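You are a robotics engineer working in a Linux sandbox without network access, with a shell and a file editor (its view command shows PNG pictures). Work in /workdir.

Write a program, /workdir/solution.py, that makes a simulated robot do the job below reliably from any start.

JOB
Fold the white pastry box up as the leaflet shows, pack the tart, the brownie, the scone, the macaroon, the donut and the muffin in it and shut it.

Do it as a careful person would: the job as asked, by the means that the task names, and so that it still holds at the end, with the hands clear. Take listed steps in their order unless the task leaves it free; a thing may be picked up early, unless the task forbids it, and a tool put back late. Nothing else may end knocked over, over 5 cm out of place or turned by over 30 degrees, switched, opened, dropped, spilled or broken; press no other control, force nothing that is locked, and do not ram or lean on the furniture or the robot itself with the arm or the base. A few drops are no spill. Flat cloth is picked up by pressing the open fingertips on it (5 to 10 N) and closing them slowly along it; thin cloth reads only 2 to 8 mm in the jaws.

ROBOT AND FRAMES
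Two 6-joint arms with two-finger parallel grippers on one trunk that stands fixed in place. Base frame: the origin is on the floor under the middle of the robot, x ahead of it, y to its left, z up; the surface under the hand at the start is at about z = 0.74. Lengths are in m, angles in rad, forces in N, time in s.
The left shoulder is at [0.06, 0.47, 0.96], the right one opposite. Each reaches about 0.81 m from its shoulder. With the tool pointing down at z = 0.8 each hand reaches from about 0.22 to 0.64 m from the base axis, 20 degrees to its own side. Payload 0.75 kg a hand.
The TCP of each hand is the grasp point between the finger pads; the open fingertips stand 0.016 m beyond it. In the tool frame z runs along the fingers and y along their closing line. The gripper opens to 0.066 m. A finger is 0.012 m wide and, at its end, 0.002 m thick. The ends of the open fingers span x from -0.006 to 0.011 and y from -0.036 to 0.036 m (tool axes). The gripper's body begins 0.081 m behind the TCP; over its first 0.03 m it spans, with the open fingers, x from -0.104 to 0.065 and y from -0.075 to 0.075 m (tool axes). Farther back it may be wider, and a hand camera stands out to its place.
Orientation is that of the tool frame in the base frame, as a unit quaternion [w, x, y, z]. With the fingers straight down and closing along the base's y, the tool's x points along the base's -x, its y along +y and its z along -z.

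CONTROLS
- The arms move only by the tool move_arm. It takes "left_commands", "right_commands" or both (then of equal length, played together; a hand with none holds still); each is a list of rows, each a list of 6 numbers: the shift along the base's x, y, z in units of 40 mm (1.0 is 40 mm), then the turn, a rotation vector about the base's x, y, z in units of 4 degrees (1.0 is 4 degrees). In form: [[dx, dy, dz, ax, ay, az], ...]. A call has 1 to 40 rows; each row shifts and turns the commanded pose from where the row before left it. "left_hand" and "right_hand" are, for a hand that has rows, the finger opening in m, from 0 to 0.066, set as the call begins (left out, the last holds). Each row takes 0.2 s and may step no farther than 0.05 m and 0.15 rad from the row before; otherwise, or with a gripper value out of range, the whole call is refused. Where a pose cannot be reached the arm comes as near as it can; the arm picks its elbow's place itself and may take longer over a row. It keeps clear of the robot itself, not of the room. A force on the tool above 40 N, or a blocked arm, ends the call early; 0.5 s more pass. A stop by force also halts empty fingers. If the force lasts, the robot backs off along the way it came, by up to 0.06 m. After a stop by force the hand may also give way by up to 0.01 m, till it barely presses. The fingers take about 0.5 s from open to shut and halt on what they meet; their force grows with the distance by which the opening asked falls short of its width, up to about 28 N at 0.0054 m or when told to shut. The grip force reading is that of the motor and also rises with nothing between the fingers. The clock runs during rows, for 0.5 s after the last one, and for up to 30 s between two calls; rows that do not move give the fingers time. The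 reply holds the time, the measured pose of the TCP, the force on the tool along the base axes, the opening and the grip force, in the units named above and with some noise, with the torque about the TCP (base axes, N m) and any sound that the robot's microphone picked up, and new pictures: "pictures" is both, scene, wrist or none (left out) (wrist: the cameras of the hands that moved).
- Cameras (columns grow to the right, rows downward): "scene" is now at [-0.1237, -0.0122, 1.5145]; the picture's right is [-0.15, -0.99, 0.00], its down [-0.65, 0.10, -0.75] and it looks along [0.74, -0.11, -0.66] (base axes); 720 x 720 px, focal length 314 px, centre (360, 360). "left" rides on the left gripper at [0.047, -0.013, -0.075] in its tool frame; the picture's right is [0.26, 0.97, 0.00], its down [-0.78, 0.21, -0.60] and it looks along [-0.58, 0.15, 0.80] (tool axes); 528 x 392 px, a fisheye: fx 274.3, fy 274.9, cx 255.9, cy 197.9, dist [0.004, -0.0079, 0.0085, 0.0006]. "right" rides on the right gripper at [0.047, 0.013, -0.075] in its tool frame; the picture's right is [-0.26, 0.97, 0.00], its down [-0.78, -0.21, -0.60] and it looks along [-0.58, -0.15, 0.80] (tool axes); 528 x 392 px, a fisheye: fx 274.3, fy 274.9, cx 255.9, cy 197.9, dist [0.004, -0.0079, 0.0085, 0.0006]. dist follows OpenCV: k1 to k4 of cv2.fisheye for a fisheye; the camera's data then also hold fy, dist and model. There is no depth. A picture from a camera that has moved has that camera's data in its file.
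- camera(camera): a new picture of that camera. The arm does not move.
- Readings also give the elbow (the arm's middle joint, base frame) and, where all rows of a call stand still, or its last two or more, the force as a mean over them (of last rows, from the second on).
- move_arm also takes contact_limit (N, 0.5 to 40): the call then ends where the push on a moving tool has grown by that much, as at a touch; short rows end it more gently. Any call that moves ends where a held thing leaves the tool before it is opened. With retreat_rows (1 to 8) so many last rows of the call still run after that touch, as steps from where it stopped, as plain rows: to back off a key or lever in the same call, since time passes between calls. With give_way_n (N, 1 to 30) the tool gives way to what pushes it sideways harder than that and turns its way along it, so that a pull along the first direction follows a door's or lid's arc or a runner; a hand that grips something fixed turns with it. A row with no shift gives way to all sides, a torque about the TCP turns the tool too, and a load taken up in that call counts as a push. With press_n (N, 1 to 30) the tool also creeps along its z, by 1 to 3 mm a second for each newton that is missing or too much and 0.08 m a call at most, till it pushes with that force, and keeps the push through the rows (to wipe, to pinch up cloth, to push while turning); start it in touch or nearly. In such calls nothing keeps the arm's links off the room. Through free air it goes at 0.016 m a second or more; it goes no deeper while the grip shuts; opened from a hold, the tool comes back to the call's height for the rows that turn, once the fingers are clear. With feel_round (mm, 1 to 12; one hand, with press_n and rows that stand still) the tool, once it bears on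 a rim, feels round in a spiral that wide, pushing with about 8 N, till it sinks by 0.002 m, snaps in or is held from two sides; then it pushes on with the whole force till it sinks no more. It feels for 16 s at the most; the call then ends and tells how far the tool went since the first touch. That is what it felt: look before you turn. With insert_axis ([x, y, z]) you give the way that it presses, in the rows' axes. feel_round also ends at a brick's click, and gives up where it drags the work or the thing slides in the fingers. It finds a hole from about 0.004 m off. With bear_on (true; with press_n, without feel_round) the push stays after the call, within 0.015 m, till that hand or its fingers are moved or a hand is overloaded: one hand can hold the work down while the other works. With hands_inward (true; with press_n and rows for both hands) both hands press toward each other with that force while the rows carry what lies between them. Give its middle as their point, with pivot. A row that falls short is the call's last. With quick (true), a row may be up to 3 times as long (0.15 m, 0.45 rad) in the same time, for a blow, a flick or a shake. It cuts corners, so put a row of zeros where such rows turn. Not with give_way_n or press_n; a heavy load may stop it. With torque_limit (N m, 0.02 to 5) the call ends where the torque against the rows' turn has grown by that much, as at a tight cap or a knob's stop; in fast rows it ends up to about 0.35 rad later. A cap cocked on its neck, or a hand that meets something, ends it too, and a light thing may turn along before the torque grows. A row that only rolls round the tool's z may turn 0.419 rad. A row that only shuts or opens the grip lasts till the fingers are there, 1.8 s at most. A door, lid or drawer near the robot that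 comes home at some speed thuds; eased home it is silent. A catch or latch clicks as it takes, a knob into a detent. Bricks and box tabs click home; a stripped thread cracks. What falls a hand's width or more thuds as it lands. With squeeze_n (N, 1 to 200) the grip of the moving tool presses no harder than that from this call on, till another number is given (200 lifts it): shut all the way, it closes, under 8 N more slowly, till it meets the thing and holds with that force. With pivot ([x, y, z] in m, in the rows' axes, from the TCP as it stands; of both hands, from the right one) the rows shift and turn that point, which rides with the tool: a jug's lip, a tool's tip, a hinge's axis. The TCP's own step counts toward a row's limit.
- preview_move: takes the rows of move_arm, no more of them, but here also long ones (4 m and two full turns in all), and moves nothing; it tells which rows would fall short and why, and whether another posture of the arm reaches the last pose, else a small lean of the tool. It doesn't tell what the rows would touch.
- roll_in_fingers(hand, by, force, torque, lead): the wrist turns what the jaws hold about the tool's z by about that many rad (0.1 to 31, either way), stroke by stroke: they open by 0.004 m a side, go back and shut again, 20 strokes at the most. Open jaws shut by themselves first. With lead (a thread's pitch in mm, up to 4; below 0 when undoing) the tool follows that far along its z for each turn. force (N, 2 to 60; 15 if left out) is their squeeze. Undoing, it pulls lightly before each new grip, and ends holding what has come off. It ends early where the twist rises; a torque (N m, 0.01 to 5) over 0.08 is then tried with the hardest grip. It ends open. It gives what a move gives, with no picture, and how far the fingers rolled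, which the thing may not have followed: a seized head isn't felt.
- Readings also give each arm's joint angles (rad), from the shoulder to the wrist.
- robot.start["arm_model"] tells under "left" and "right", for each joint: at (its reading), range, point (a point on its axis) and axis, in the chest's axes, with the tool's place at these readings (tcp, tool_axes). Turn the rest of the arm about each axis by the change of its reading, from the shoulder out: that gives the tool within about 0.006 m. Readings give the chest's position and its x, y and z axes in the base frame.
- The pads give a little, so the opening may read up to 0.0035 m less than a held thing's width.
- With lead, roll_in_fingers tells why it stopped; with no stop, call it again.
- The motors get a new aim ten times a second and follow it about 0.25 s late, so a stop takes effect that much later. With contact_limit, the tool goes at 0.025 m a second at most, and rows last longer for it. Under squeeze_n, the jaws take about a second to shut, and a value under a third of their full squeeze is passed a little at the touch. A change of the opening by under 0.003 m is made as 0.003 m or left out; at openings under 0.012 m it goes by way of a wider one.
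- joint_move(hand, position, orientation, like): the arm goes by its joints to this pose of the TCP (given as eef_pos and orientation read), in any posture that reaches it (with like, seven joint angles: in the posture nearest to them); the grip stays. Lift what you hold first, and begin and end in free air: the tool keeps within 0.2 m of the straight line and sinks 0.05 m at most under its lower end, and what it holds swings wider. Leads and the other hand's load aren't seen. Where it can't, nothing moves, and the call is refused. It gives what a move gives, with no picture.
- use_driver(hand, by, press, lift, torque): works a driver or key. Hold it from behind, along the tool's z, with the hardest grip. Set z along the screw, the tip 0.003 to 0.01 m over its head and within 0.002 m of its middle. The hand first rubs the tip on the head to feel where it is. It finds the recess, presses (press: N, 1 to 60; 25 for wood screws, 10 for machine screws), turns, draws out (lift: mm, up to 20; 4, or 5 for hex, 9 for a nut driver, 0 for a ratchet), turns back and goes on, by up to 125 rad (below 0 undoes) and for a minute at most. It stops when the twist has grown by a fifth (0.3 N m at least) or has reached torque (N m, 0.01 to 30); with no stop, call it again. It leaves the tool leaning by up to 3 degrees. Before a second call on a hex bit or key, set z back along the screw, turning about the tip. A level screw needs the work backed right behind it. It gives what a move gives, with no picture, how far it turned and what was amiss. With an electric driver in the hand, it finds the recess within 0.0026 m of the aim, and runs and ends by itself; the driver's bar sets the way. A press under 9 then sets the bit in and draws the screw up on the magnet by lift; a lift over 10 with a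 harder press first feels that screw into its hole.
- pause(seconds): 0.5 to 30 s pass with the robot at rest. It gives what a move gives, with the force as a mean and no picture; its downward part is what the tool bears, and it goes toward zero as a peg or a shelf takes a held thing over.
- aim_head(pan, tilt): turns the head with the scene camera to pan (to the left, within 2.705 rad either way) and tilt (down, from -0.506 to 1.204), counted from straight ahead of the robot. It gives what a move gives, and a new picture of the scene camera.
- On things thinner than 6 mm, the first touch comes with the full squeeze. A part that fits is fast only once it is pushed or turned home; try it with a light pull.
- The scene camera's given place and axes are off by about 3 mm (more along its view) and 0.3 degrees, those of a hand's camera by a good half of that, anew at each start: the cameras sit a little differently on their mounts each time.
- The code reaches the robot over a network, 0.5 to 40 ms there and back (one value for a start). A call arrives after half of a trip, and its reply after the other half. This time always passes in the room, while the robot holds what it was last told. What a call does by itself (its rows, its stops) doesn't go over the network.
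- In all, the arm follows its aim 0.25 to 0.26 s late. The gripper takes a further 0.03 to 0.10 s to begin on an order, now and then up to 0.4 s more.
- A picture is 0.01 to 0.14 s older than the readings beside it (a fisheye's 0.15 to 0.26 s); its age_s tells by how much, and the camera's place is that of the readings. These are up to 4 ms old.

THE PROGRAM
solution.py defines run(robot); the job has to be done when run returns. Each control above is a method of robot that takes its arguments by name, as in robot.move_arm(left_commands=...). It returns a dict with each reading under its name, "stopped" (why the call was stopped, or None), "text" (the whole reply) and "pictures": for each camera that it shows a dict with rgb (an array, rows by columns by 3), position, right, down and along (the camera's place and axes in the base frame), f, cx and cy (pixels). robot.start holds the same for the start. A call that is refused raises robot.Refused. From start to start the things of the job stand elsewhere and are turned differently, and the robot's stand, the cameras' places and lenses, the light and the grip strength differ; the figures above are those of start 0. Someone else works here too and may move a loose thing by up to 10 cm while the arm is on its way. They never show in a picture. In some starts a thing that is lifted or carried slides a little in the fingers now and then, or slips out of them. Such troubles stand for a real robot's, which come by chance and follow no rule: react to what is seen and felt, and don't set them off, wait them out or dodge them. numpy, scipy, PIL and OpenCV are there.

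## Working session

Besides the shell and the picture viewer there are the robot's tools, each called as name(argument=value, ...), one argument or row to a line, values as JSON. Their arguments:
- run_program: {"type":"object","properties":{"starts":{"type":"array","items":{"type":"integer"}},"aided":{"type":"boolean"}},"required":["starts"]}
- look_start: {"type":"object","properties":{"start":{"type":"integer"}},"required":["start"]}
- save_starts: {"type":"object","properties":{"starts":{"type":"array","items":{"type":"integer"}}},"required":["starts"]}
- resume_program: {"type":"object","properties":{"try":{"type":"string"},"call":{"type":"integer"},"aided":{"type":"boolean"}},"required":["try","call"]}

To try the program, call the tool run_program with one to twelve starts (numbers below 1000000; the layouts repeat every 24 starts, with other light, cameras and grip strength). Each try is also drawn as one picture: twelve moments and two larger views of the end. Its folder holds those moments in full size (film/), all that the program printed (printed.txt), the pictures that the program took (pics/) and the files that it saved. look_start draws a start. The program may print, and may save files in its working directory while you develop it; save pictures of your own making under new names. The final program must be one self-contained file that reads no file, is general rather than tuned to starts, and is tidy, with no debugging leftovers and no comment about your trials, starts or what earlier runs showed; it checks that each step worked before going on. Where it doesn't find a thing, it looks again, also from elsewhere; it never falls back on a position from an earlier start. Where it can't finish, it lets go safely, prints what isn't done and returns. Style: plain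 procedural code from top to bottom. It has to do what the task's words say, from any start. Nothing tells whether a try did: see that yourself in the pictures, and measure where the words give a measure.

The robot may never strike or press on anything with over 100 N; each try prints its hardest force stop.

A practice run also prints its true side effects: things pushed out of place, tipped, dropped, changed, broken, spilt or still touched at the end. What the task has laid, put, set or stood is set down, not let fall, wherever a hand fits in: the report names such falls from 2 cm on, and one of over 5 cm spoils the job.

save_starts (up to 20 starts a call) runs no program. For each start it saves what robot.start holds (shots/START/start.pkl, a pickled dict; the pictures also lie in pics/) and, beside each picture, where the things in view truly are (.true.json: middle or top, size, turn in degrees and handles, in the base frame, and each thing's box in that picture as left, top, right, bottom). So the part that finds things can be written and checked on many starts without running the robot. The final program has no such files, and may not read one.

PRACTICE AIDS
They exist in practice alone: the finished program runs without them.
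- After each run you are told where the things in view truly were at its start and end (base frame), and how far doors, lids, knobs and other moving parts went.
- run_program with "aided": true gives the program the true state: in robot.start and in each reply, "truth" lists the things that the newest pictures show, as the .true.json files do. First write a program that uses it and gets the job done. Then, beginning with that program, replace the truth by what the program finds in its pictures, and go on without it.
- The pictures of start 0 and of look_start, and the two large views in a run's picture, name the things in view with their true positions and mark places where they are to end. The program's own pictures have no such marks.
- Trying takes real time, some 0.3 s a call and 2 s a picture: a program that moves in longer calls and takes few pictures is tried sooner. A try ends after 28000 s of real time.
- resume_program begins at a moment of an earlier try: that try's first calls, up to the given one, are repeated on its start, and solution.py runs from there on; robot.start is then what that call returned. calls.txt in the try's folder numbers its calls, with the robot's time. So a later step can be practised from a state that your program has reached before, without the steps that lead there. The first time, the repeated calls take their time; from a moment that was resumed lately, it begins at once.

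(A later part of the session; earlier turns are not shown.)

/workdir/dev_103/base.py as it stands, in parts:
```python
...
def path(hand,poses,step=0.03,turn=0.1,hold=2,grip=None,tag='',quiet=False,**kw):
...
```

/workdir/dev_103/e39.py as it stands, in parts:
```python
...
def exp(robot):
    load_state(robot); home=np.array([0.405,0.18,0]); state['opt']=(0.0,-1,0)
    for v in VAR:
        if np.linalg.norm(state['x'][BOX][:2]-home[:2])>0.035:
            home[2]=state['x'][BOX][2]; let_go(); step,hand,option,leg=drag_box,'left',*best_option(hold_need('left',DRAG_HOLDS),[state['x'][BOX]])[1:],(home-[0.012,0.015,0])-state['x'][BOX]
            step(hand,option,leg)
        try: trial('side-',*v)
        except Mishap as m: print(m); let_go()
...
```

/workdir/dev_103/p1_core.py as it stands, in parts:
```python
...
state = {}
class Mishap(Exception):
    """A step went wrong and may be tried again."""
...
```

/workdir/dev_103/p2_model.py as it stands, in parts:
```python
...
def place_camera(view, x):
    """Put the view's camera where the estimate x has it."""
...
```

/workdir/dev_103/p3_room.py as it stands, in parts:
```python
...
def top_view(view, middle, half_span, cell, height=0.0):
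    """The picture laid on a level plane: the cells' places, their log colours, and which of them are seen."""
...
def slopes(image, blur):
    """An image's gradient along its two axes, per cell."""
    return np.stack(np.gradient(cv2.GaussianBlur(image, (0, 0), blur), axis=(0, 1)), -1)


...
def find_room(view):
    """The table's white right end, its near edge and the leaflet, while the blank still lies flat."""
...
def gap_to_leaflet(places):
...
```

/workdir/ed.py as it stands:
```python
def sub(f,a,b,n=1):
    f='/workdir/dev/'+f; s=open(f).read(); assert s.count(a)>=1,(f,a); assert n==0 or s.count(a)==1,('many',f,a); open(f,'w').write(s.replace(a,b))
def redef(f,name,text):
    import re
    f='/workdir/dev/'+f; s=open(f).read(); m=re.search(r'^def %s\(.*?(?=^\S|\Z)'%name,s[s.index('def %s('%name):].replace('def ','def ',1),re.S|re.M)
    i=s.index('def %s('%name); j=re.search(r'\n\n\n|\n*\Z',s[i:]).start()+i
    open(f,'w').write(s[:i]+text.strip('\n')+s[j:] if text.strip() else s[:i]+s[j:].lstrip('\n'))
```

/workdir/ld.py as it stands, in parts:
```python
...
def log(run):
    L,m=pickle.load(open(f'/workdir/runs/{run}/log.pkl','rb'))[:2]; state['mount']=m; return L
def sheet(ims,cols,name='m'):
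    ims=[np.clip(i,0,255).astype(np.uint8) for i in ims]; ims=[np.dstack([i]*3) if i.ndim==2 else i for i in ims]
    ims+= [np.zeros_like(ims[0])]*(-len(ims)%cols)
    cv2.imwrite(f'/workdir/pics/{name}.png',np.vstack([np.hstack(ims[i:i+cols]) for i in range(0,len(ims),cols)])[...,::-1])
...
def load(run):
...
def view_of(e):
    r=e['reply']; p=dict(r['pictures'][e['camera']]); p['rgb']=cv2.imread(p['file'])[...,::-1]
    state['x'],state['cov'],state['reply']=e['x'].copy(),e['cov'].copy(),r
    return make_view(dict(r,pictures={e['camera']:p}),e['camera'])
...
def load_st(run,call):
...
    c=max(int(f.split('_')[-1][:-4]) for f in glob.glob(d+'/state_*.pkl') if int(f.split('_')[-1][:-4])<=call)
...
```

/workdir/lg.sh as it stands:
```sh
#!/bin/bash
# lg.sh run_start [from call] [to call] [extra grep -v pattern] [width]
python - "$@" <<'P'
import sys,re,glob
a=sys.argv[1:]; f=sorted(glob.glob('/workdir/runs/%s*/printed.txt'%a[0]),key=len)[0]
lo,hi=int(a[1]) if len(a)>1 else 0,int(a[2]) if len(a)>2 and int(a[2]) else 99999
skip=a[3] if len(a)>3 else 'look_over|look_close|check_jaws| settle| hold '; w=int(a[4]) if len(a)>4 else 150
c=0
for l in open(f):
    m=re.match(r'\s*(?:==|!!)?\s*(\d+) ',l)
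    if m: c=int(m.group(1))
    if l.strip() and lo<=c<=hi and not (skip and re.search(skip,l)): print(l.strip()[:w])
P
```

View /workdir/runs/111_start32/film.png

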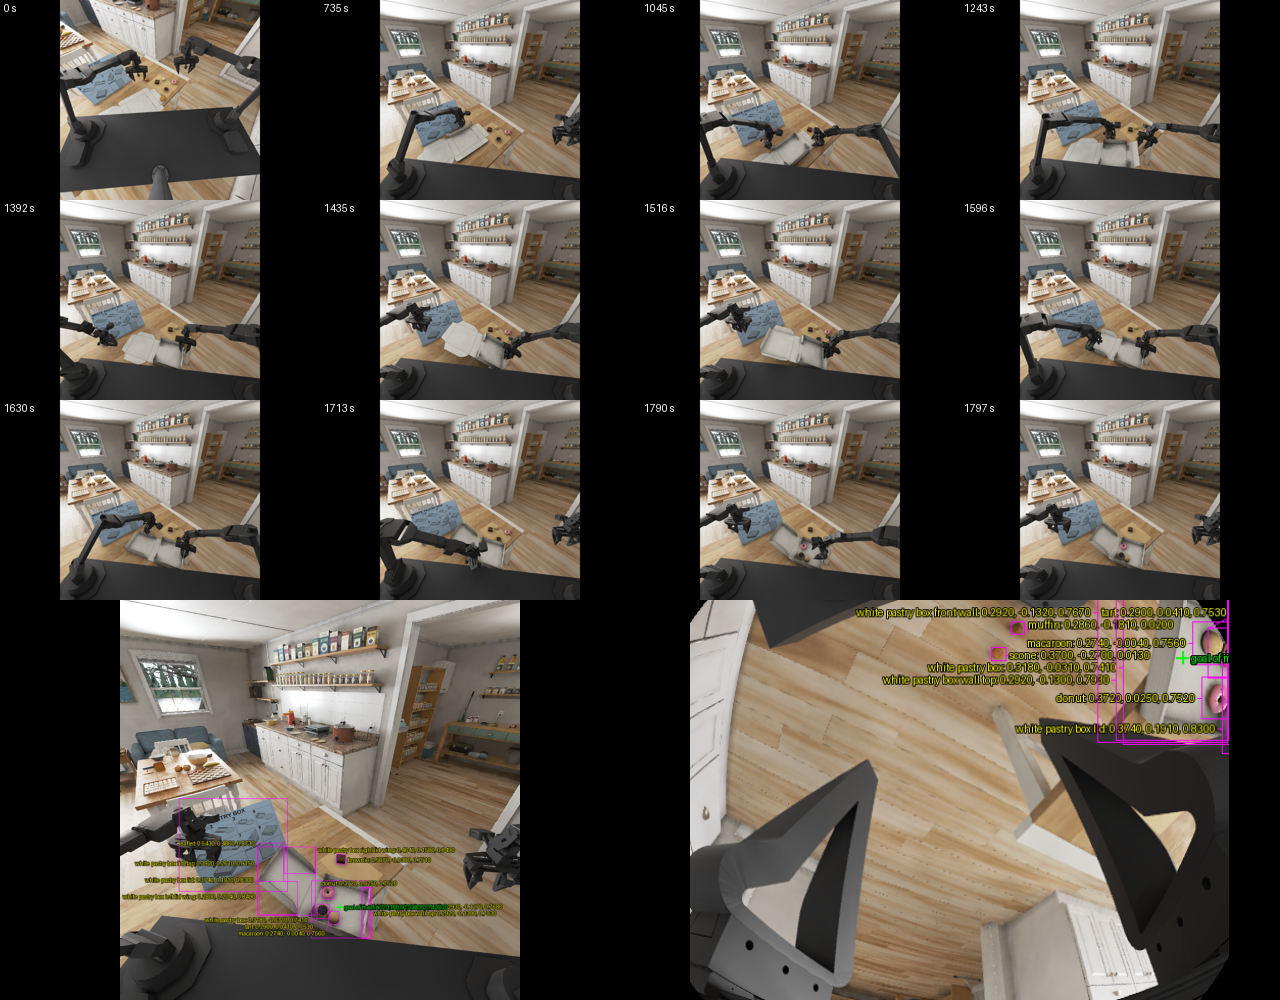

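```bash
cd /workdir && cat dev/p3_room.py | head -110; cat ld.py; cat t_room.py
```

```text
# ---------------------------------------------------------------- the table, the leaflet and the pastries

PLATFORM_FRONT, PLATFORM_TOP = 0.172, 0.835
LEAFLET_SLOPE, LEAFLET_HEIGHT = np.radians(70), 0.27
PASTRY_RADIUS, PASTRY_MIDDLE, SQUARE_SIDE = 0.027, 0.015, 0.044
UNSEEN_FIT = np.float32(0.4)


def top_view(view, middle, half_span, cell, height=0.0):
    """The picture laid on a level plane: the cells' places, their log colours, and which of them are seen."""
    x, y = (np.arange(-half, half + cell / 2, cell) for half in half_span)
    places = np.dstack([*np.meshgrid(middle[0] + x, middle[1] + y, indexing='ij'), np.full((len(x), len(y)), TABLE + height)])
    pixels = to_pixels(view, places).astype(np.float32)
    colours = cv2.remap(np.log(view['rgb'] + 12), pixels, None, cv2.INTER_LINEAR, borderMode=cv2.BORDER_REPLICATE)
    seen = (pixels > 2).all(-1) & (pixels < np.array(view['rgb'].shape[1::-1]) - 3).all(-1)
    return places, colours, seen & (unit(places - view['pos']) @ view['axes'][2] > 0.2)


def slopes(image, blur):
    """An image's gradient along its two axes, per cell."""
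    return np.stack(np.gradient(cv2.GaussianBlur(image, (0, 0), blur), axis=(0, 1)), -1)


def grown(mask, cells):
    return cv2.dilate(mask.astype(np.uint8), np.ones((2 * cells + 1,) * 2, np.uint8)) > 0


def strongest_line(places, gradient, angles, cell):
    """The straight edge beside the blank across which the gradient points toward the blank the most.
    Returns its inward normal, its offset and its length."""
    strong = np.linalg.norm(gradient, axis=-1) > 1
    places, gradient, best = places[strong][:, :2], gradient[strong], (None, None, -1.0)
    for angle in angles:
        normal, along = about_z(angle)[:2, :2].T
        votes = np.clip(gradient @ normal - np.abs(gradient @ along) - 1, 0, 1)
        bins = state['x'][BOX[:2]] @ normal - 0.06 - cell * np.arange(200, -1, -1)
        length = np.convolve(np.histogram(places @ normal, bins, weights=votes)[0] * cell, [0.25, 0.5, 0.25], 'same')
        best = max(best, (normal, bins[length.argmax()] + cell / 2, length.max()), key=lambda b: b[2])
    return best


def find_leaflet(places, blue, angles):
    """The foot of the leaflet's stand: its middle, the way it faces and its half width."""
    count, labels, stats, _ = cv2.connectedComponentsWithStats(grown(blue, 1).astype(np.uint8))
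    if count < 2 or stats[1:, 4].max() < 600:
        return None
    points, best = places[blue & (labels == 1 + stats[1:, 4].argmax())][:, :2], (0, None)
    for angle in angles:
        depth = points @ about_z(angle)[:2, 0]
        foot = np.sort(depth)[20]
        best = max(best, ((depth < foot + 0.02).sum(), angle, foot), key=lambda b: b[0])
    across, along = about_z(best[1])[:2, :2].T
    ends = np.percentile(points[points @ across < best[2] + 0.02] @ along, [0.5, 99.5])
    return {'at': best[2] * across + ends.mean() * along, 'facing': -across, 'half': np.diff(ends)[0] / 2 + 0.005}


def thick(mask, cells):
    """The parts of a mask that are more than so many cells thick."""
    return grown(~grown(~mask, cells // 2), cells // 2)


def find_room(view):
    """The table's white right end, its near edge and the leaflet, while the blank still lies flat."""
    cell = 0.004
    places, colours, seen = top_view(view, (0.625, 0.0), (0.4, 0.8), cell)
    grey, tint = colours.mean(-1), cv2.GaussianBlur(colours[..., 2] - colours[..., 0], (0, 0), 1.0)
    flat = in_box(places)[..., :2]
    card = np.any([inside_outline(panel[3], flat) for panel in PANELS.values()], 0)
    dark = grey < np.percentile(grey[card & seen], 80) - 1.0
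    blue = thick(seen & ~dark & (tint > np.median(tint[card & seen & ~dark]) + 0.1), 2)
    usable = (seen & ~grown(card | blue | thick(dark, 6), 3))[..., None]
    end = strongest_line(places, -slopes(tint, 0.8) * usable / 0.025, np.radians(np.arange(20, 160, 0.5)), cell)
    ahead = np.arctan2(end[0][1], end[0][0]) - np.pi / 2
    near = strongest_line(places, slopes(grey, 0.8) * usable / 0.08, ahead + np.radians(np.arange(-3, 3.1, 0.5)), cell)
    state['edges'] = [line[:2] for line in (end, near) if line[2] > 0.12]
    state['leaflet'] = find_leaflet(places, blue, ahead + np.radians(np.arange(-35, 36, 1.0)))


def within_table(places):
    """How far places lie inside the table's known edges and in front of the platform."""
    return np.min([places[..., 0] - PLATFORM_FRONT] + [places[..., :2] @ normal - offset for normal, offset in state['edges']], 0)


def gap_to_leaflet(places):
    leaflet = state['leaflet']
    if leaflet is None:
        return np.ones(places.shape[:-1])
    flat, height = places[..., :2] - leaflet['at'], places[..., 2] - TABLE
    before = flat @ leaflet['facing'] * np.sin(LEAFLET_SLOPE) + height * np.cos(LEAFLET_SLOPE)
    beside = np.abs(flat @ [leaflet['facing'][1], -leaflet['facing'][0]]) - leaflet['half']
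    gaps = np.stack([before, beside, height - LEAFLET_HEIGHT])
    return np.linalg.norm(np.maximum(gaps, 0), axis=0) + np.minimum(gaps.max(0), 0)


def pastry_outlines(step):
    """Outlines as seen from above: points, their normals' angles, and the turn of the square ones."""
    around = np.radians(np.arange(0, 360, 10.0))
    ring = np.column_stack([np.cos(around), np.sin(around)])
    outlines = [(radius * ring, around, None) for radius in np.arange(0.019, 0.028, step)]
    for angle in np.arange(0, np.pi / 2 - 0.01, 50 * step):
        normals = angle + np.repeat(np.arange(4), 9) * np.pi / 2
        points = [about_z(n)[:2, :2] @ [SQUARE_SIDE / 2, t * SQUARE_SIDE] for n, t in zip(normals, np.tile(np.linspace(-0.42, 0.42, 9), 4))]
        outlines.append((np.array(points), normals, angle))
    return outlines


def behind_fingers(view, places):
    """Whether the open fingers hide places from their hand's camera."""
    mask = np.zeros(view['rgb'].shape[:2], np.uint8)
    if view['camera'] != 'scene':
import pickle,numpy as np,cv2,json,sys,glob
for f in sorted(glob.glob('/workdir/dev/p[0-9]_*.py')): exec(open(f).read())
np.set_printoptions(linewidth=200, precision=1, suppress=True)
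def log(run):
    L,m=pickle.load(open(f'/workdir/runs/{run}/log.pkl','rb'))[:2]; state['mount']=m; return L
def sheet(ims,cols,name='m'):
    ims=[np.clip(i,0,255).astype(np.uint8) for i in ims]; ims=[np.dstack([i]*3) if i.ndim==2 else i for i in ims]
    ims+= [np.zeros_like(ims[0])]*(-len(ims)%cols)
    cv2.imwrite(f'/workdir/pics/{name}.png',np.vstack([np.hstack(ims[i:i+cols]) for i in range(0,len(ims),cols)])[...,::-1])
def plot(extra=(),size=440):
    k=size/0.95
    px=lambda p:(int((0.62-p[1])*k*0.85),int((0.85-p[0])*k*0.85+20))
    X,Y=np.meshgrid(np.arange(int(size*0.72)),np.arange(size),indexing='ij')
    P=np.dstack([0.85-(X-20)/k/0.85,0.62-Y/k/0.85,0*X+TABLE+0.001])
    im=np.where((within_table(P)>0)[...,None],[200,170,120],[60,60,60]).astype(np.uint8)
    im[gap_to_leaflet(P)<0.002]=(120,160,230)
    for pts,c in extra:
        for p in pts: cv2.circle(im,px(p),1,c,-1)
    for p in card_points(): cv2.circle(im,px(p),1,(255,255,255),-1)
    for p in state['loose']: cv2.circle(im,px(p['at']),int(0.025*k*0.85),(200,40,40),-1)
    for h in HANDS:
        for r in (0.56,0.68): cv2.circle(im,px(SHOULDER[h]),int(r*k*0.85),(0,120,0),1)
    return im

def load(run):
    d=glob.glob(f'/workdir/runs/{run}*')[0] if '/' not in run else run
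    L,m=pickle.load(open(d+'/log.pkl','rb'))[:2]; state['mount']=m
    files={c:sorted(glob.glob(d+f'/pics/*_{c}.png'),key=lambda f:int(f.split('/')[-1].split('_')[0])) for c in ('scene','left','right')}
    for c in files:
        mine=[e for e in L if c in e[2]['pictures']]
        for e,f in zip(mine[::-1],files[c][::-1]): e[2]['pictures'][c]['file']=f
    last={}
    out=[]
    for call,tag,r,x,cov in L:
        last.update({k:v for k,v in r.items() if k not in('pictures','truth')})
        for c in r['pictures']: out.append({'call':call,'tag':tag,'camera':c,'reply':dict(last,pictures=r['pictures'],truth=r.get('truth',[])),'x':x,'cov':cov})
    return out
def view_of(e):
    r=e['reply']; p=dict(r['pictures'][e['camera']]); p['rgb']=cv2.imread(p['file'])[...,::-1]
    state['x'],state['cov'],state['reply']=e['x'].copy(),e['cov'].copy(),r
    return make_view(dict(r,pictures={e['camera']:p}),e['camera'])
_src=open('/workdir/dev/dbg.py').read()
exec(_src[_src.index('TRUE_NAMES='):_src.index('class Spy')])
def load_st(run,call):
    d=glob.glob(f'/workdir/runs/{run}'+('' if run.endswith('/') else '*'))[0]
    c=max(int(f.split('_')[-1][:-4]) for f in glob.glob(d+'/state_*.pkl') if int(f.split('_')[-1][:-4])<=call)
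    state.update(pickle.load(open(d+f'/state_{c}.pkl','rb'))); state.setdefault('springy',{}); state.setdefault('wariness',0)
exec(open('/workdir/ld.py').read())
import time
TP=pickle.load(open('true_pose.pkl','rb'))
def cases():
    for s in (0,2,7,14,16,17,20,23):
        l=[l for l in log(f'075_start{s}') if l[1]=='survey'][0]; yield 'v%d'%s,s,l[2],l[2]['truth']
    for s in sorted(int(x.split('/')[-1]) for x in glob.glob('shots/*')):
        yield str(s),s%24,pickle.load(open(f'shots/{s}/start.pkl','rb')),json.load(open(f'shots/{s}/pics/000_scene.true.json'))['things']
if __name__=='__main__':
  for n,s,r,T in cases():
    start_estimate(); state['x'][BOX]=TP[s]; v=make_view(r,'scene'); a,b=find_room(v); f=state['leaflet']
    ang=lambda n:np.degrees(np.arctan2(n[1],n[0]))
    print(n,'near %.0f %.3f L%.2f'%(ang(a[0]),a[1],a[2]),'end %.0f %.3f L%.2f'%(ang(b[0]),b[1],b[2]),f and 'leaf %.2f %.2f %.0f w%.2f'%(*f['at'],ang(-f['facing']),2*f['half']),end=' | ' if n[0]!='v' and int(n)%2==0 else '\n')
```

```bash
cd /workdir && cat > t_r2.py <<'E'
exec(open('/workdir/ld.py').read())
import sys
ims=[]
ang=lambda n:np.degrees(np.arctan2(n[1],n[0]))
for run in sys.argv[1:]:
    E=load(run); load_st(run,21); print(run,[(round(ang(n),1),round(o,3)) for n,o in state['edges']],state['leaflet'] and (state['leaflet']['at']*1000,round(ang(-state['leaflet']['facing'])),round(state['leaflet']['half'],3)))
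    x=state['x'].copy(); e=[e for e in E if e['camera']=='scene'][0]; v=view_of(e); state['x']=x; place_camera(v,x)
    places,col,seen=top_view(v,(0.625,0.0),(0.5,0.8),0.003)
    im=np.clip((np.exp(col)-12)*1.2,0,255).astype(np.uint8); im[~seen]=0
    for n,o in state['edges']: im[np.abs(places[...,:2]@n-o)<0.0017]=(255,0,0)
    im[np.abs(gap_to_leaflet(places))<0.002]=(0,255,0)
    ims.append(im[::-1,::-1])
sheet(ims,2)
E
python t_r2.py 111_start26 111_start32 111_start39 111_start47
```

```text
111_start26 [(np.float64(135.0), np.float64(-0.645)), (np.float64(44.5), np.float64(0.149))] (array([438.4, 374.6]), 35, np.float64(0.211))
111_start32 [(np.float64(135.0), np.float64(-0.641))] (array([463., 410.]), 45, np.float64(0.211))
111_start39 [(np.float64(135.5), np.float64(-0.649)), (np.float64(45.5), np.float64(0.146))] (array([439.4, 432.4]), 38, np.float64(0.211))
111_start47 [(np.float64(135.0), np.float64(-0.65)), (np.float64(45.0), np.float64(0.153))] (array([425.3, 419. ]), 36, np.float64(0.212))
```

View /workdir/pics/m.png

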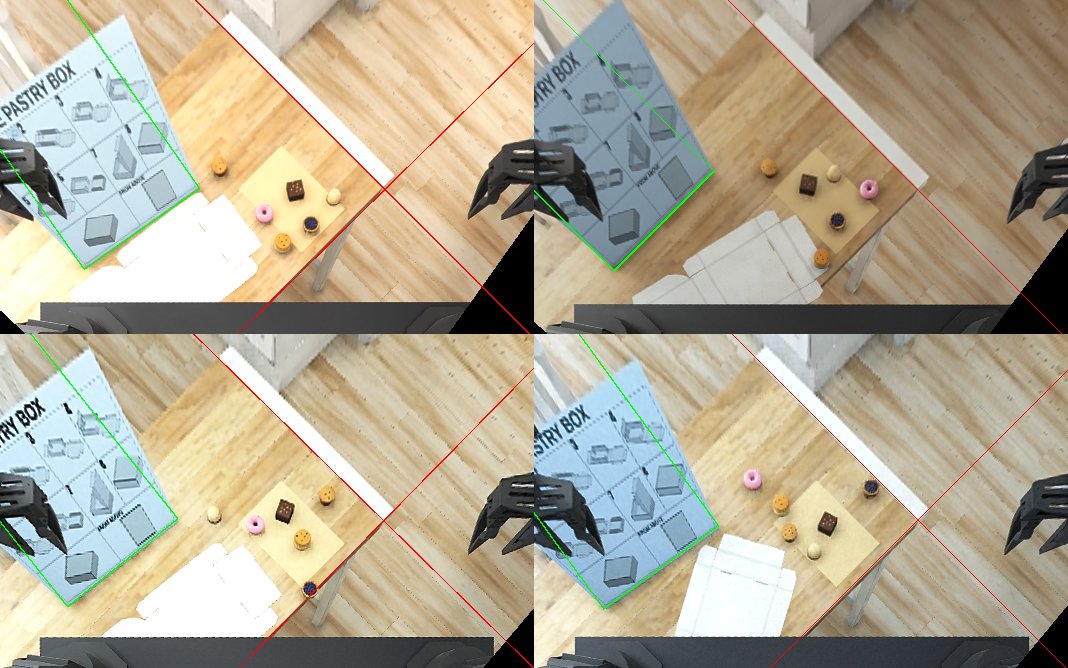

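```bash
cd /workdir && cat > t_r3.py <<'E'
exec(open('/workdir/ld.py').read())
import sys,os
ims=[]
ang=lambda n:np.degrees(np.arctan2(n[1],n[0]))
def strip_start(places,tint,seen,end):
    normal,along=end[0],np.array([end[0][1],-end[0][0]])
    inside,run=places[...,:2]@normal-end[1],places[...,:2]@along
    bins=np.arange(-0.1,1.0,0.008)
    def mean(band):
        band=band&seen
        n=np.histogram(run[band],bins)[0]
        return np.where(n>0,np.histogram(run[band],bins,weights=tint[band])[0]/np.maximum(n,1),np.nan)
    contrast=np.nan_to_num(mean(np.abs(inside+0.012)<0.005)-mean(np.abs(inside-0.012)<0.005))
    level=np.sort(contrast)[-25]
    total=np.r_[0,np.cumsum(np.minimum(contrast,level)-level/2)]
    gain=np.triu(total[None]-total[:,None])
    a,b=np.unravel_index(gain.argmax(),gain.shape)
    return bins[a],bins[b],level
_sl=strongest_line; L=[]
def strongest_line(*a):
    r=_sl(*a); L.append(r); return r
for d in sorted(glob.glob('runs/*')):
    n=int(d[5:8])
    if n<76 or not os.path.exists(d+'/log.pkl') or not os.path.exists(d+'/state_0.pkl'): continue
    try:
        E=load(d); load_st(d[5:]+'/',24); x=state['x'].copy(); e=[e for e in E if e['camera']=='scene'][0]
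        if e['call']>6: continue
        v=view_of(e); state['x']=x; place_camera(v,x)
    except Exception as ex: print(d,'skip',repr(ex)[:50]); continue
    L.clear(); find_room(v)
    places,colours,seen=top_view(v,(0.625,0.0),(0.4,0.8),0.004); tint=cv2.GaussianBlur(colours[...,2]-colours[...,0],(0,0),1.0)
    print(d[5:],'end %.0f %.3f L%.2f near %.0f %.3f L%.2f'%(ang(L[0][0]),*L[0][1:],ang(L[1][0]),*L[1][1:]),'strip %.3f %.3f %.2f'%strip_start(places,tint,seen,L[0]))
E
OMP_NUM_THREADS=1 python t_r3.py
```

```text
076_start5 end 90 -0.434 L0.70 near 0 0.251 L0.86 strip 0.244 0.956 0.46
077_start0 end 90 -0.442 L0.69 near 0 0.249 L1.06 strip 0.244 0.940 0.43
077_start1 end 90 -0.446 L0.70 near 0 0.246 L0.57 strip 0.236 0.940 0.49
077_start3 end 90 -0.442 L0.70 near 0 0.248 L0.57 strip 0.244 0.948 0.39
077_start5 end 90 -0.434 L0.70 near 0 0.249 L0.79 strip 0.244 0.948 0.47
081_start0 end 90 -0.442 L0.69 near 0 0.249 L1.06 strip 0.244 0.940 0.43
081_start1 end 90 -0.443 L0.70 near -0 0.245 L0.56 strip 0.236 0.940 0.49
081_start3 end 90 -0.443 L0.70 near 0 0.251 L0.57 strip 0.236 0.948 0.39
081_start5 end 90 -0.435 L0.70 near 0 0.249 L0.82 strip 0.244 0.948 0.47
082_start0 end 90 -0.442 L0.69 near 0 0.249 L1.06 strip 0.244 0.940 0.43
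082_start1 end 90 -0.446 L0.70 near -0 0.244 L0.55 strip 0.236 0.940 0.49
082_start3 end 90 -0.442 L0.70 near 0 0.251 L0.57 strip 0.244 0.948 0.39
082_start5 end 90 -0.435 L0.70 near 0 0.249 L0.81 strip 0.244 0.948 0.47
091_start1 end 90 -0.450 L0.70 near 0 0.245 L0.56 strip 0.236 0.940 0.49
091_start16 end 90 -0.352 L0.71 near 0 0.253 L0.84 strip 0.244 0.948 0.45
091_start22 end 90 -0.402 L0.72 near 0 0.299 L1.01 strip 0.292 0.996 0.44
091_start7 end 91 -0.446 L0.69 near 1 0.252 L0.93 strip 0.236 0.940 0.42
098_start1 end 90 -0.446 L0.70 near 0 0.246 L0.56 strip 0.236 0.940 0.49
098_start16 end 90 -0.352 L0.71 near 0 0.253 L0.85 strip 0.244 0.948 0.45
098_start7 end 90 -0.443 L0.69 near 1 0.252 L0.93 strip 0.244 0.948 0.42
098_start8 end 135 -0.643 L0.69 near 45 0.152 L0.27 strip 0.148 0.804 0.45
100_start15 end 136 -0.646 L0.65 near 45 0.149 L0.12 strip 0.148 0.796 0.46
100_start2 end 135 -0.644 L0.69 near 46 0.153 L0.24 strip 0.156 0.796 0.45
100_start23 end 135 -0.645 L0.69 near 45 0.149 L0.22 strip 0.148 0.796 0.41
100_start8 end 135 -0.643 L0.69 near 45 0.152 L0.29 strip 0.148 0.804 0.45
104_start28 end 90 -0.494 L0.67 near -3 0.314 L0.03 strip 0.220 0.900 0.45
104_start30 end 90 -0.449 L0.70 near 0 0.249 L0.73 strip 0.244 0.940 0.43
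104_start33 end 90 -0.449 L0.67 near 1 0.310 L0.03 strip 0.220 0.892 0.48
104_start34 end 91 -0.349 L0.70 near 1 0.246 L0.45 strip 0.236 0.940 0.45
111_start26 end 135 -0.645 L0.69 near 45 0.154 L0.40 strip 0.148 0.796 0.42
111_start32 end 135 -0.644 L0.70 near 45 0.150 L0.05 strip 0.148 0.796 0.43
111_start39 end 136 -0.649 L0.64 near 45 0.152 L0.33 strip 0.140 0.796 0.41
111_start47 end 135 -0.646 L0.66 near 45 0.150 L0.38 strip 0.148 0.796 0.38
```

```bash
cd /workdir && python - <<'E'
from ed import *
s=open('dev/p3_room.py').read()
s=s.replace('''def find_leaflet(''','''def strip_start(places, tint, normal, offset):
    """Where the white strip along the table's end begins: the table's near edge, as its inward normal and offset."""
    along, bins = np.array([normal[1], -normal[0]]), np.arange(-0.1, 1.0, 0.008)
    bands = [np.abs(places[:, :2] @ normal - offset - side) < 0.005 for side in (-0.012, 0.012)]
    white, wood = (np.histogram(places[band, :2] @ along, bins, weights=tint[band])[0]
                   / np.maximum(np.histogram(places[band, :2] @ along, bins)[0], 1) for band in bands)
    level = np.sort(white - wood)[-25]
    total = np.r_[0, np.cumsum(np.minimum(white - wood, level) - level / 2)]
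    return along, bins[np.triu(total - total[:, None]).max(1).argmax()] + 0.006


def find_leaflet(''')
a=s.index("    end = strongest_line("); b=s.index("def within_table")
s=s[:a]+'''    normal, offset, length = strongest_line(places, -slopes(tint, 0.8) * usable / 0.025, np.radians(np.arange(20, 160, 0.5)), cell)
    if length < 0.12:
        raise Mishap('the end of the table is not in sight')
    state['edges'] = [(normal, offset), strip_start(places[seen], tint[seen], normal, offset)]
    state['leaflet'] = find_leaflet(places, blue, np.arctan2(normal[1], normal[0]) + np.radians(np.arange(-125, -54, 1.0)))


'''+s[b:]
open('dev/p3_room.py','w').write(s)
s=open('t_r3.py').read()
a=s.index('def strip_start'); b=s.index('for d in sorted')
s=s[:a]+s[b:]
s=s[:s.index('    L.clear()')]+"    find_room(v); print(d[5:],[(round(ang(n)),round(float(o),3)) for n,o in state['edges']],np.round(state['leaflet']['at']*1000),round(ang(-state['leaflet']['facing'])),end=' | ')\n"
open('t_r3.py','w').write(s.replace('n<76','n<91'))
E
OMP_NUM_THREADS=1 python t_r3.py; echo; ./lg.sh 111_start47 120 0 'look_over|check_jaws'
```

```text
091_start1 [(90, -0.45), (0, 0.242)] [681. 104.] 10 | 091_start16 [(90, -0.352), (0, 0.25)] [666. 129.] -13 | 091_start22 [(90, -0.402), (0, 0.298)] [718. 224.] -10 | 091_start7 [(91, -0.446), (1, 0.242)] [645.  67.] 6 | 098_start1 [(90, -0.446), (0, 0.242)] [682. 103.] 10 | 098_start16 [(90, -0.352), (0, 0.25)] [666. 129.] -13 | 098_start7 [(90, -0.443), (1, 0.25)] [645.  66.] 6 | 098_start8 [(135, -0.643), (45, 0.154)] [472. 413.] 45 | 100_start15 [(136, -0.646), (45, 0.154)] [441. 433.] 38 | 100_start2 [(135, -0.644), (45, 0.162)] [442. 377.] 35 | 100_start23 [(135, -0.645), (45, 0.154)] [422. 419.] 35 | 100_start8 [(135, -0.643), (45, 0.154)] [472. 413.]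 45 | 104_start28 [(90, -0.494), (0, 0.226)] [659.  36.] 3 | 104_start30 [(90, -0.449), (0, 0.25)] [669. 173.] 13 | 104_start33 [(90, -0.449), (0, 0.226)] [628. 142.] -14 | 104_start34 [(91, -0.349), (1, 0.242)] [670. 308.] 10 | 111_start26 [(135, -0.645), (45, 0.154)] [444. 377.] 35 | 111_start32 [(135, -0.644), (45, 0.154)] [469. 412.] 45 | 111_start39 [(136, -0.649), (45, 0.146)] [440. 434.] 38 | 111_start47 [(135, -0.646), (45, 0.154)] [423. 416.] 36 | 
121 pinch_up sq7.0 touch 0.2/-1.4 felt 34 true 12.0 0.0
122 look_close left box(291,181,71.5) err(1.7,-3.3,0.2) s11.5/0.0
122 settle [ -0.1   1.    0.  -12. ]
129 hold right [ 0.1 -0.3]
131 look_close left box(291,183,71.5) err(1.3,-2.4,-0.1) s11.7/0.0
140 judge 0 [255, -1, 0, 3] box(292,183,71.2) err(2.3,-2.3,-0.4) fe+=-38 s+=95 be+=-39
141 peek cpu 5 fe+=-38 s+=95 be+=-39 box(292,183,71.2) err(2.3,-2.3,-0.4)
== 141 t=255 making room for the other side wall ()
147 find_pastries bro(541,-80)e(-6,-1)0.95sq tar(649,-206)e(-2,1)0.88 don(301,-29)e(0,-1)0.87 muf(514,34)e(-3,-1)0.86 sco(364,-68)e(-5,0)0.82 mac(460,
148 see_pastries sco(367,-70)e(-2,-2)0.84
157 see_pastries sco(459,-179)e(0,-2)0.87
159 find_pastries bro(541,-80)e(-6,-1)0.95sq tar(652,-209)e(1,-2)0.88 muf(514,34)e(-3,-1)0.85 don(301,-29)e(0,-1)0.85 sco(460,-179)e(1,-2)0.83 mac(460
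160 see_pastries mac(462,-46)e(-6,-7)0.66
169 see_pastries mac(543,-202)e(-9,-6)0.77
171 find_pastries bro(541,-80)e(-6,-1)0.95sq tar(649,-206)e(-2,1)0.89 muf(514,34)e(-3,-1)0.85 don(301,-29)e(0,-1)0.84 sco(460,-179)e(1,-2)0.82 mac(547
172 see_pastries muf(516,34)e(-1,-1)0.85
181 see_pastries muf(366,-89)e(-3,1)0.84
183 find_pastries bro(541,-80)e(-6,-1)0.95sq tar(652,-209)e(1,-2)0.88 don(301,-29)e(0,-1)0.85 sco(460,-179)e(1,-2)0.82 mac(547,-194)e(-5,2)0.80 muf(36
185 look_close left box(290,180,71.7) err(0.9,-6.0,0.0) s96.9/0.0
191 carry_box left ('side+', 0.0, 1, 0) [113.4 -23.5 -33.7] box(402,152,38.3) err(0.8,-2.5,-0.1)
191 move_box [405. 160.  38.]
192 peek cpu 44 s+=90 fe+=-38 be+=-39 box(402,152,38.3) err(0.8,-2.5,-0.1)
== 192 t=409 folding up the other side wall ('side-',)
192 settle [ 0. -1.  0.]
194 look_close left box(401,155,38.6) err(-0.4,-0.4,0.1) s92.9/0.0
208 pinch_up sq4.5 touch -0.2/-2.7 felt 0 true 89.6 0.0
209 look_close left box(405,156,38.7) err(1.7,-2.6,-0.2) s92.3/-1.4
209 settle [ 0. -1.  0.]
224 pinch_up sq4.5 touch -0.1/-2.3 felt 0 true 89.6 0.0
225 look_close left box(410,165,39.5) err(0.3,-1.1,-0.3) s92.2/-0.6
225 settle [ 0. -1.  0.]
240 pinch_up sq4.5 touch 0.3/-2.1 felt 0 true 89.6 0.0
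241 look_close left box(417,171,40.6) err(1.4,-1.5,-0.1) s92.4/-0.6
241 settle [ 0. -1.  0.]
257 pinch_up sq7.0 touch 0.1/-1.8 felt 0 true 89.6 0.6
258 look_close left box(423,177,41.4) err(2.2,-1.7,-0.3) s92.3/-0.9
258 settle [ 0. -1.  0.]
273 pinch_up sq3.5 touch 0.5/-1.7 felt 0 true 89.6 0.9
274 look_close left box(429,186,42.4) err(2.0,-2.2,-0.2) s92.5/-0.3
274 settle [ 0. -1.  0.]
289 pinch_up sq10.0 touch 0.6/-1.9 felt 36 true 89.6 12.7
290 look_close left box(434,191,42.8) err(2.3,-1.6,-0.3) s92.3/11.6
290 settle [  0.1  -1.  -20.  -18. ]
297 hold right [-0.1 -0.5]
299 look_close left box(434,191,42.8) err(2.2,-2.9,-0.4) s91.9/11.7
!! 304 ['heard: thud']
306 judge 2 [-31, 31, 183, 138] box(552,184,9.0) err(0.2,-3.7,-0.5) s-=22 fe+=-38 s+=90
folding up the other side wall: the side wall does not stand
313 find_pastries bro(541,-80)e(-6,-1)0.95sq tar(643,-206)e(-8,1)0.88 don(301,-26)e(0,2)0.85 sco(460,-179)e(1,-2)0.82 mac(547,-194)e(-5,2)0.79 muf(364
folding up the other side wall: there is no room for the box
315 find_pastries bro(541,-80)e(-6,-1)0.95sq tar(652,-206)e(1,1)0.88 don(301,-26)e(0,2)0.85 sco(460,-179)e(1,-2)0.82 mac(547,-194)e(-5,2)0.80 muf(367,
folding up the other side wall: there is no room for the box
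317 find_pastries bro(541,-80)e(-6,-1)0.95sq tar(652,-206)e(1,1)0.88 don(301,-26)e(0,2)0.85 sco(460,-179)e(1,-2)0.83 mac(547,-194)e(-5,2)0.80 muf(367,
folding up the other side wall: there is no room for the box
Not done: folding up the other side wall, and all that follows it.
END 317 623.2
```

```bash
cd /workdir && cat dev/p5_plan.py
```

```text
# ---------------------------------------------------------------- reach and clearance

REST = {'left': (0.27, 0.43, 1.03), 'right': (0.27, -0.43, 1.03)}


def posture(hand, tcp, tool):
    """For many poses at once: the wrist's reach, the waist's and the shoulder's angle, and the forearm's axes as rows."""
    w = tcp - WRIST_TO_TCP * tool[..., 2] - SHOULDER[hand]
    reach, waist = np.linalg.norm(w, axis=-1), np.arctan2(w[..., 1], w[..., 0])
    slope, crook = np.arctan2(np.hypot(w[..., 0], w[..., 1]), w[..., 2]), np.arccos(np.minimum(reach / 0.605, 1))
    c, s, up, out = np.cos(waist), np.sin(waist), np.cos(slope + crook), np.sin(slope + crook)
    axes = np.stack([up * c, up * s, -out, -s, c, 0 * s, out * c, out * s, up], -1)
    return reach, waist, slope - crook - ELBOW_BEND, axes.reshape(*reach.shape, 3, 3)


def strain(hand, tcp, tool):
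    """How near poses are to the arm's limits: 0 is easy, over 1 is not to be used."""
    reach, waist, shoulder, forearm = posture(hand, tcp, tool)
    m = forearm @ tool
    roll, bend = np.arctan2(m[..., 1, 2], m[..., 0, 2]), np.arccos(np.clip(m[..., 2, 2], -1, 1))
    spin = np.arctan2(m[..., 2, 1], -m[..., 2, 0])
    terms = [(reach - 0.52) / 0.072, (0.24 - reach) / 0.08, (0.6 - bend) / 0.35, (bend - 1.75) / 0.3,
             (np.abs(roll) - 1.9) / 0.8, (np.abs(spin) - 2.2) / 0.65, (np.abs(waist) - 1.7) / 0.5, (shoulder - 0.93) / 0.2]
    return np.maximum(np.max(terms, 0), 0)


def arm_balls(hand, tcp, tool, opening):
    """Centres and radii of balls that cover the fingers (the first eight, from the tips up), the hand and the forearm."""
    balls = [(x, s * (opening / 2 + y), z, r) for x, y, z, r in
             ((0.003, 0.003, 0.006, 0.007), (0.001, 0.007, -0.009, 0.012), (-0.001, 0.011, -0.03, 0.017),
              (-0.003, 0.016, -0.058, 0.027)) for s in (1, -1)]
    balls += [(0.0, y, -0.097, 0.025) for y in (-0.058, -0.029, 0.0, 0.029, 0.058)]
    balls += [(-0.05, 0.0, -0.115, 0.028), (-0.08, 0.0, -0.108, 0.031), (0.04, 0.0, -0.097, 0.026)]
    balls = np.array(balls + [(0.0, 0.0, z, 0.042) for z in (-0.135, -0.17, -WRIST_TO_TCP)])
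    centres = tcp[..., None, :] + balls[:, :3] @ np.swapaxes(tool, -1, -2)
    forearm = centres[..., -1:, :] - np.linspace(0.06, FOREARM, 5)[:, None] * posture(hand, tcp, tool)[3][..., 2:, :]
    return np.concatenate([centres, forearm], -2), np.r_[balls[:, 3], np.full(5, 0.045)]


def stacked(poses):
    return np.array([pose[0] for pose in poses]), np.array([pose[1] for pose in poses])


def standing_arm(hand):
    return arm_balls(hand, *state['arm'][hand]['goal'], state['arm'][hand]['opening'])


def gaps_to_each(balls, things):
    """The clearance of sets of balls from each of some other balls."""
    squares = (balls[0] ** 2).sum(-1)[..., None] + (things[0] ** 2).sum(-1)[..., None, :] - 2 * balls[0] @ np.swapaxes(things[0], -1, -2)
    return (np.sqrt(np.maximum(squares, 0)) - balls[1][:, None] - things[1]).min(-2)


def gap_between(balls, things):
    return gaps_to_each(balls, things).min(-1, initial=1.0)


def gap_to_room(balls):
    """Clearance of a hand's body from the table, and of the whole arm from the platform and the leaflet."""
    centres, radii = balls
    table = (centres[..., 6:, 2] - radii[6:] - TABLE).min(-1)
    platform = np.linalg.norm(np.maximum(centres[..., [0, 2]] - [PLATFORM_FRONT, PLATFORM_TOP], 0), axis=-1)
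    return np.minimum(table, (np.minimum(platform - 0.012, gap_to_leaflet(centres) - 0.006) - radii).min(-1))


def frames_with(degrees):
    """The panels' frames, with some creases at other angles than they have now."""
    angles = state['x'][CREASES].copy()
    for name, angle in degrees.items():
        angles[HINGES.index(name)] = np.radians(angle)
    return panel_frames(state['x'][BOX], angles)


def family(name):
    """A panel and all that hang on it."""
    return [name] + [n for child in PANELS if PANELS[child][0] == name for n in family(child)]


def card_points(part='floor', degrees=()):
    """Points on the edges of a panel and of all that hang on it, and on the face of the lid."""
    frames, edges = frames_with(dict(degrees)), np.flatnonzero(np.isin(MARKS['panel'], family(part)))[::3]
    face = np.array([(x, y, 0.0) for x in (-0.06, -0.02, 0.02, 0.06) for y in (0.2, 0.24, 0.28, 0.32)])
    return np.vstack([place_marks(frames, edges), face @ frames['lid'][0].T + frames['lid'][1]])


def standing_card():
    points = card_points()
    points = points[points[:, 2] > TABLE + 0.02]
    return points, np.zeros(len(points))


def pastry_balls(places):
    centres = np.reshape(places, (-1, 3)) * [1, 1, 0] + (TABLE + 0.006) * UP
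    return centres, np.full(len(centres), PASTRY_RADIUS)


def places_of(pastries):
    return [pastry['at'] for pastry in pastries]


def loose_pastries():
    return pastry_balls(places_of(state['loose']))


def packed_pastries():
    return pastry_balls([box_point(*slot) for slot in state['packed']])


def joined(*sets):
    return np.vstack([balls[0] for balls in sets]), np.concatenate([balls[1] for balls in sets])


# ---------------------------------------------------------------- needs
# A need lists the ways in which a hand could do a step: for each option a few telling poses,
# kept in the box frame so that they can be judged for other places of the box too.

TOO_HARD = 6


def need(hand, options, poses_of, dislike, opening=OPEN, keep_off=None):
    options = list(options)
    tcp, tool = stacked([stacked(poses_of(*option)) for option in options])
    centres, radii = arm_balls(hand, tcp, tool, opening)
    keep_off = keep_off or pastry_balls([])
    return {'hand': hand, 'options': options, 'tcp': in_box(tcp), 'tool': about_z(-state['x'][BOX[2]]) @ tool, 'opening': opening,
            'dislike': np.array([dislike(*option) for option in options]), 'keep off': (in_box(keep_off[0]), keep_off[1]),
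            'crowding': (0.016 - gap_between((centres[..., :-5, :], radii[:-5]), keep_off).min(1)) / 0.016}


def need_poses(wanted, box):
    spin = about_z(box[2])
    return wanted['tcp'] @ spin.T + [box[0], box[1], TABLE], spin @ wanted['tool']


def option_balls(wanted, box, number):
    centres, radii = arm_balls(wanted['hand'], *(part[number] for part in need_poses(wanted, box)), wanted['opening'])
    return centres.reshape(-1, 3), np.tile(radii, len(centres))


def troubles(wanted, box, avoid=None):
    """For each option how near it comes to the limits (over 1 is too near), and which pastries are in its way."""
    tcp, tool = need_poses(wanted, box)
    balls = arm_balls(wanted['hand'], tcp, tool, wanted['opening'])
    tips = balls[0][..., :2, :]
    overhang = np.where(tips[..., 2] < TABLE + 0.013, (0.022 - within_table(tips)) / 0.012, 0).max(-1)
    forearm = (balls[0][..., -5:, :] - [box[0], box[1], TABLE]) @ about_z(box[2]), balls[1][-5:]
    terms = [strain(wanted['hand'], tcp, tool), (0.025 - gap_to_room(balls)) / 0.02, overhang,
             (0.025 - gap_between(forearm, wanted['keep off'])) / 0.025]
    if avoid is not None:
        terms.append((0.05 - gap_between(balls, avoid)) / 0.035)
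    trouble = np.maximum(np.max(terms, (0, 2)), wanted['crowding'])
    if 'lid' in wanted:
        lid = wanted['lid'] @ about_z(box[2]).T + [box[0], box[1], TABLE]
        trouble = np.maximum(trouble, (0.025 - gap_to_room((lid, np.zeros(lid.shape[1])))) / 0.02)
    return trouble + state['wariness'], gaps_to_each(balls, loose_pastries()).min(1) < 0.006


def cost_of(trouble, limit):
    return np.minimum(trouble, 2.0) ** 2 + TOO_HARD * (trouble > limit)


def weigh(wanted, box, avoid=None, limit=1.0):
    """The best option's number, cost and trouble, and the pastries in its way. Where the other hand holds the box
    meanwhile, an option also bears what it costs that hand to keep clear of it."""
    trouble, blocked = troubles(wanted, box, avoid)
    cost = cost_of(trouble, limit) + wanted['dislike']
    if 'holder' in wanted:
        alone = troubles(wanted['holder'], box)[0]
        holding = np.maximum(np.vstack([wanted['nearness'], alone]), alone)
        extra = cost_of(holding, limit) + wanted['holder']['dislike']
        cost += extra[:-1].min(1) - extra[-1].min()
        trouble = np.maximum(trouble, holding[:-1].min(1))
    best = (cost + blocked.sum(1)).argmin()
    return best, cost[best], trouble[best], blocked[best]


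def choose(wanted):
    """The best option as the box lies now, or None if none will do."""
    best, _, trouble, blocked = weigh(wanted, state['x'][BOX])
    return wanted['options'][best] if trouble <= 1 and not blocked.any() else None


def best_option(wanted, boxes):
    """The cost and the option that does best at all these poses of the box."""
    trouble, blocked = (np.max(part, 0) for part in zip(*[troubles(wanted, box) for box in boxes]))
    cost = cost_of(trouble, 1.1) + wanted['dislike'] + TOO_HARD * blocked.any(1)
    return cost.min(), wanted['options'][cost.argmin()]


# ---------------------------------------------------------------- ways through free air

def raised(pose, height):
    """The pose lifted till the lowest part of the hand is at least `height` over the table."""
    centres, radii = arm_balls('left', *pose, OPEN)
    lowest = min((centres[:19, 2] - radii[:19]).min(), (pose[0] + pose[1] @ TIP)[2])
    return pose[0] + UP * max(0.0, TABLE + height - lowest), pose[1]


def route(hand, pose, height, retreat):
    """Poses that lead up, across by the joints over all that stands in the way, and to just over the given pose.
    On the way across, the waist swings outward by `retreat`."""
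    start = raised(state['arm'][hand]['goal'], height)
    first, last = inverse(hand, *start, state['arm'][hand]['q']), inverse(hand, *raised(pose, height))
    count = int((np.abs(last - first).max() + 2 * retreat) / 0.1) + 1
    outward = np.array([retreat if hand == 'left' else -retreat, 0, 0, 0, 0, 0])
    steps = [first + (last - first) * t + outward * min(1, 4 * t, 4 - 4 * t) for t in np.linspace(0, 1, count + 1)]
    tcp, tool = stacked([raised(forward(hand, q), height) for q in steps])
    lifts = np.arange(0, 0.25, 0.015)
    balls = arm_balls(hand, tcp[:, None] + lifts[:, None] * UP, np.repeat(tool[:, None], len(lifts), 1), OPEN)
    gaps = np.minimum(gap_to_room(balls), gap_between(balls, standing_card()))
    lift = np.pad(lifts[np.minimum(gaps, 0.018).argmax(1)], 1)
    return list(zip(tcp + np.max([lift[:-2], lift[1:-1], lift[2:]], 0)[:, None] * UP, tool))


def rest_pose(hand):
    return np.array(REST[hand]), tool_axes(0.0)


def is_idle(hand):
    return not is_pressing(hand) and not state['arm'][hand]['holds']


def travel(hand, pose, height=0.07, **options):
    """Take a hand through free air to a pose, by a way that keeps clear of the other arm."""
    if not state['arm'][hand]['exact']:
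        move({hand: [raised(state['arm'][hand]['goal'], height)]})
        fix_aim(hand)
    avoid, best = standing_arm(other(hand)), (-np.inf, None)
    for retreat, extra in ((0, 0), (0.2, 0), (0, 0.08), (0.4, 0), (0.4, 0.08), (0.7, 0.08)):
        poses = route(hand, pose, height + extra, retreat)
        gaps = gap_between(arm_balls(hand, *stacked(poses), OPEN), avoid)
        best = max(best, (gaps.min(), poses), key=lambda b: b[0])
        if gaps.min() >= min(0.04, gaps[0], gaps[-1]):
            break
    move({hand: best[1] + [pose]}, step=0.04, degrees=8.0, **options)


def rest(hand):
    if is_pressing(hand):
        lift_off(hand)
    if np.linalg.norm(state['arm'][hand]['goal'][0] - REST[hand]) > 0.02:
        travel(hand, rest_pose(hand))


def make_way(hand, pose):
    """Send the other hand to its rest if it has nothing to do and stands near this pose."""
    if is_idle(other(hand)) and gap_between(arm_balls(hand, *pose, OPEN), standing_arm(other(hand))) < 0.15:
        rest(other(hand))


def lift_off(hand, height=0.03):
    tcp, tool = state['arm'][hand]['goal']
    move({hand: [(tcp + 0.004 * UP, tool)]}, step=0.002, touching=(hand,))
    move({hand: [(tcp + height * UP, tool)]})


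def draw_back(hand, distance, **options):
    tcp, tool = state['arm'][hand]['goal']
    move({hand: [(tcp - distance * tool[:, 2], tool)]}, step=0.012, **options)
```

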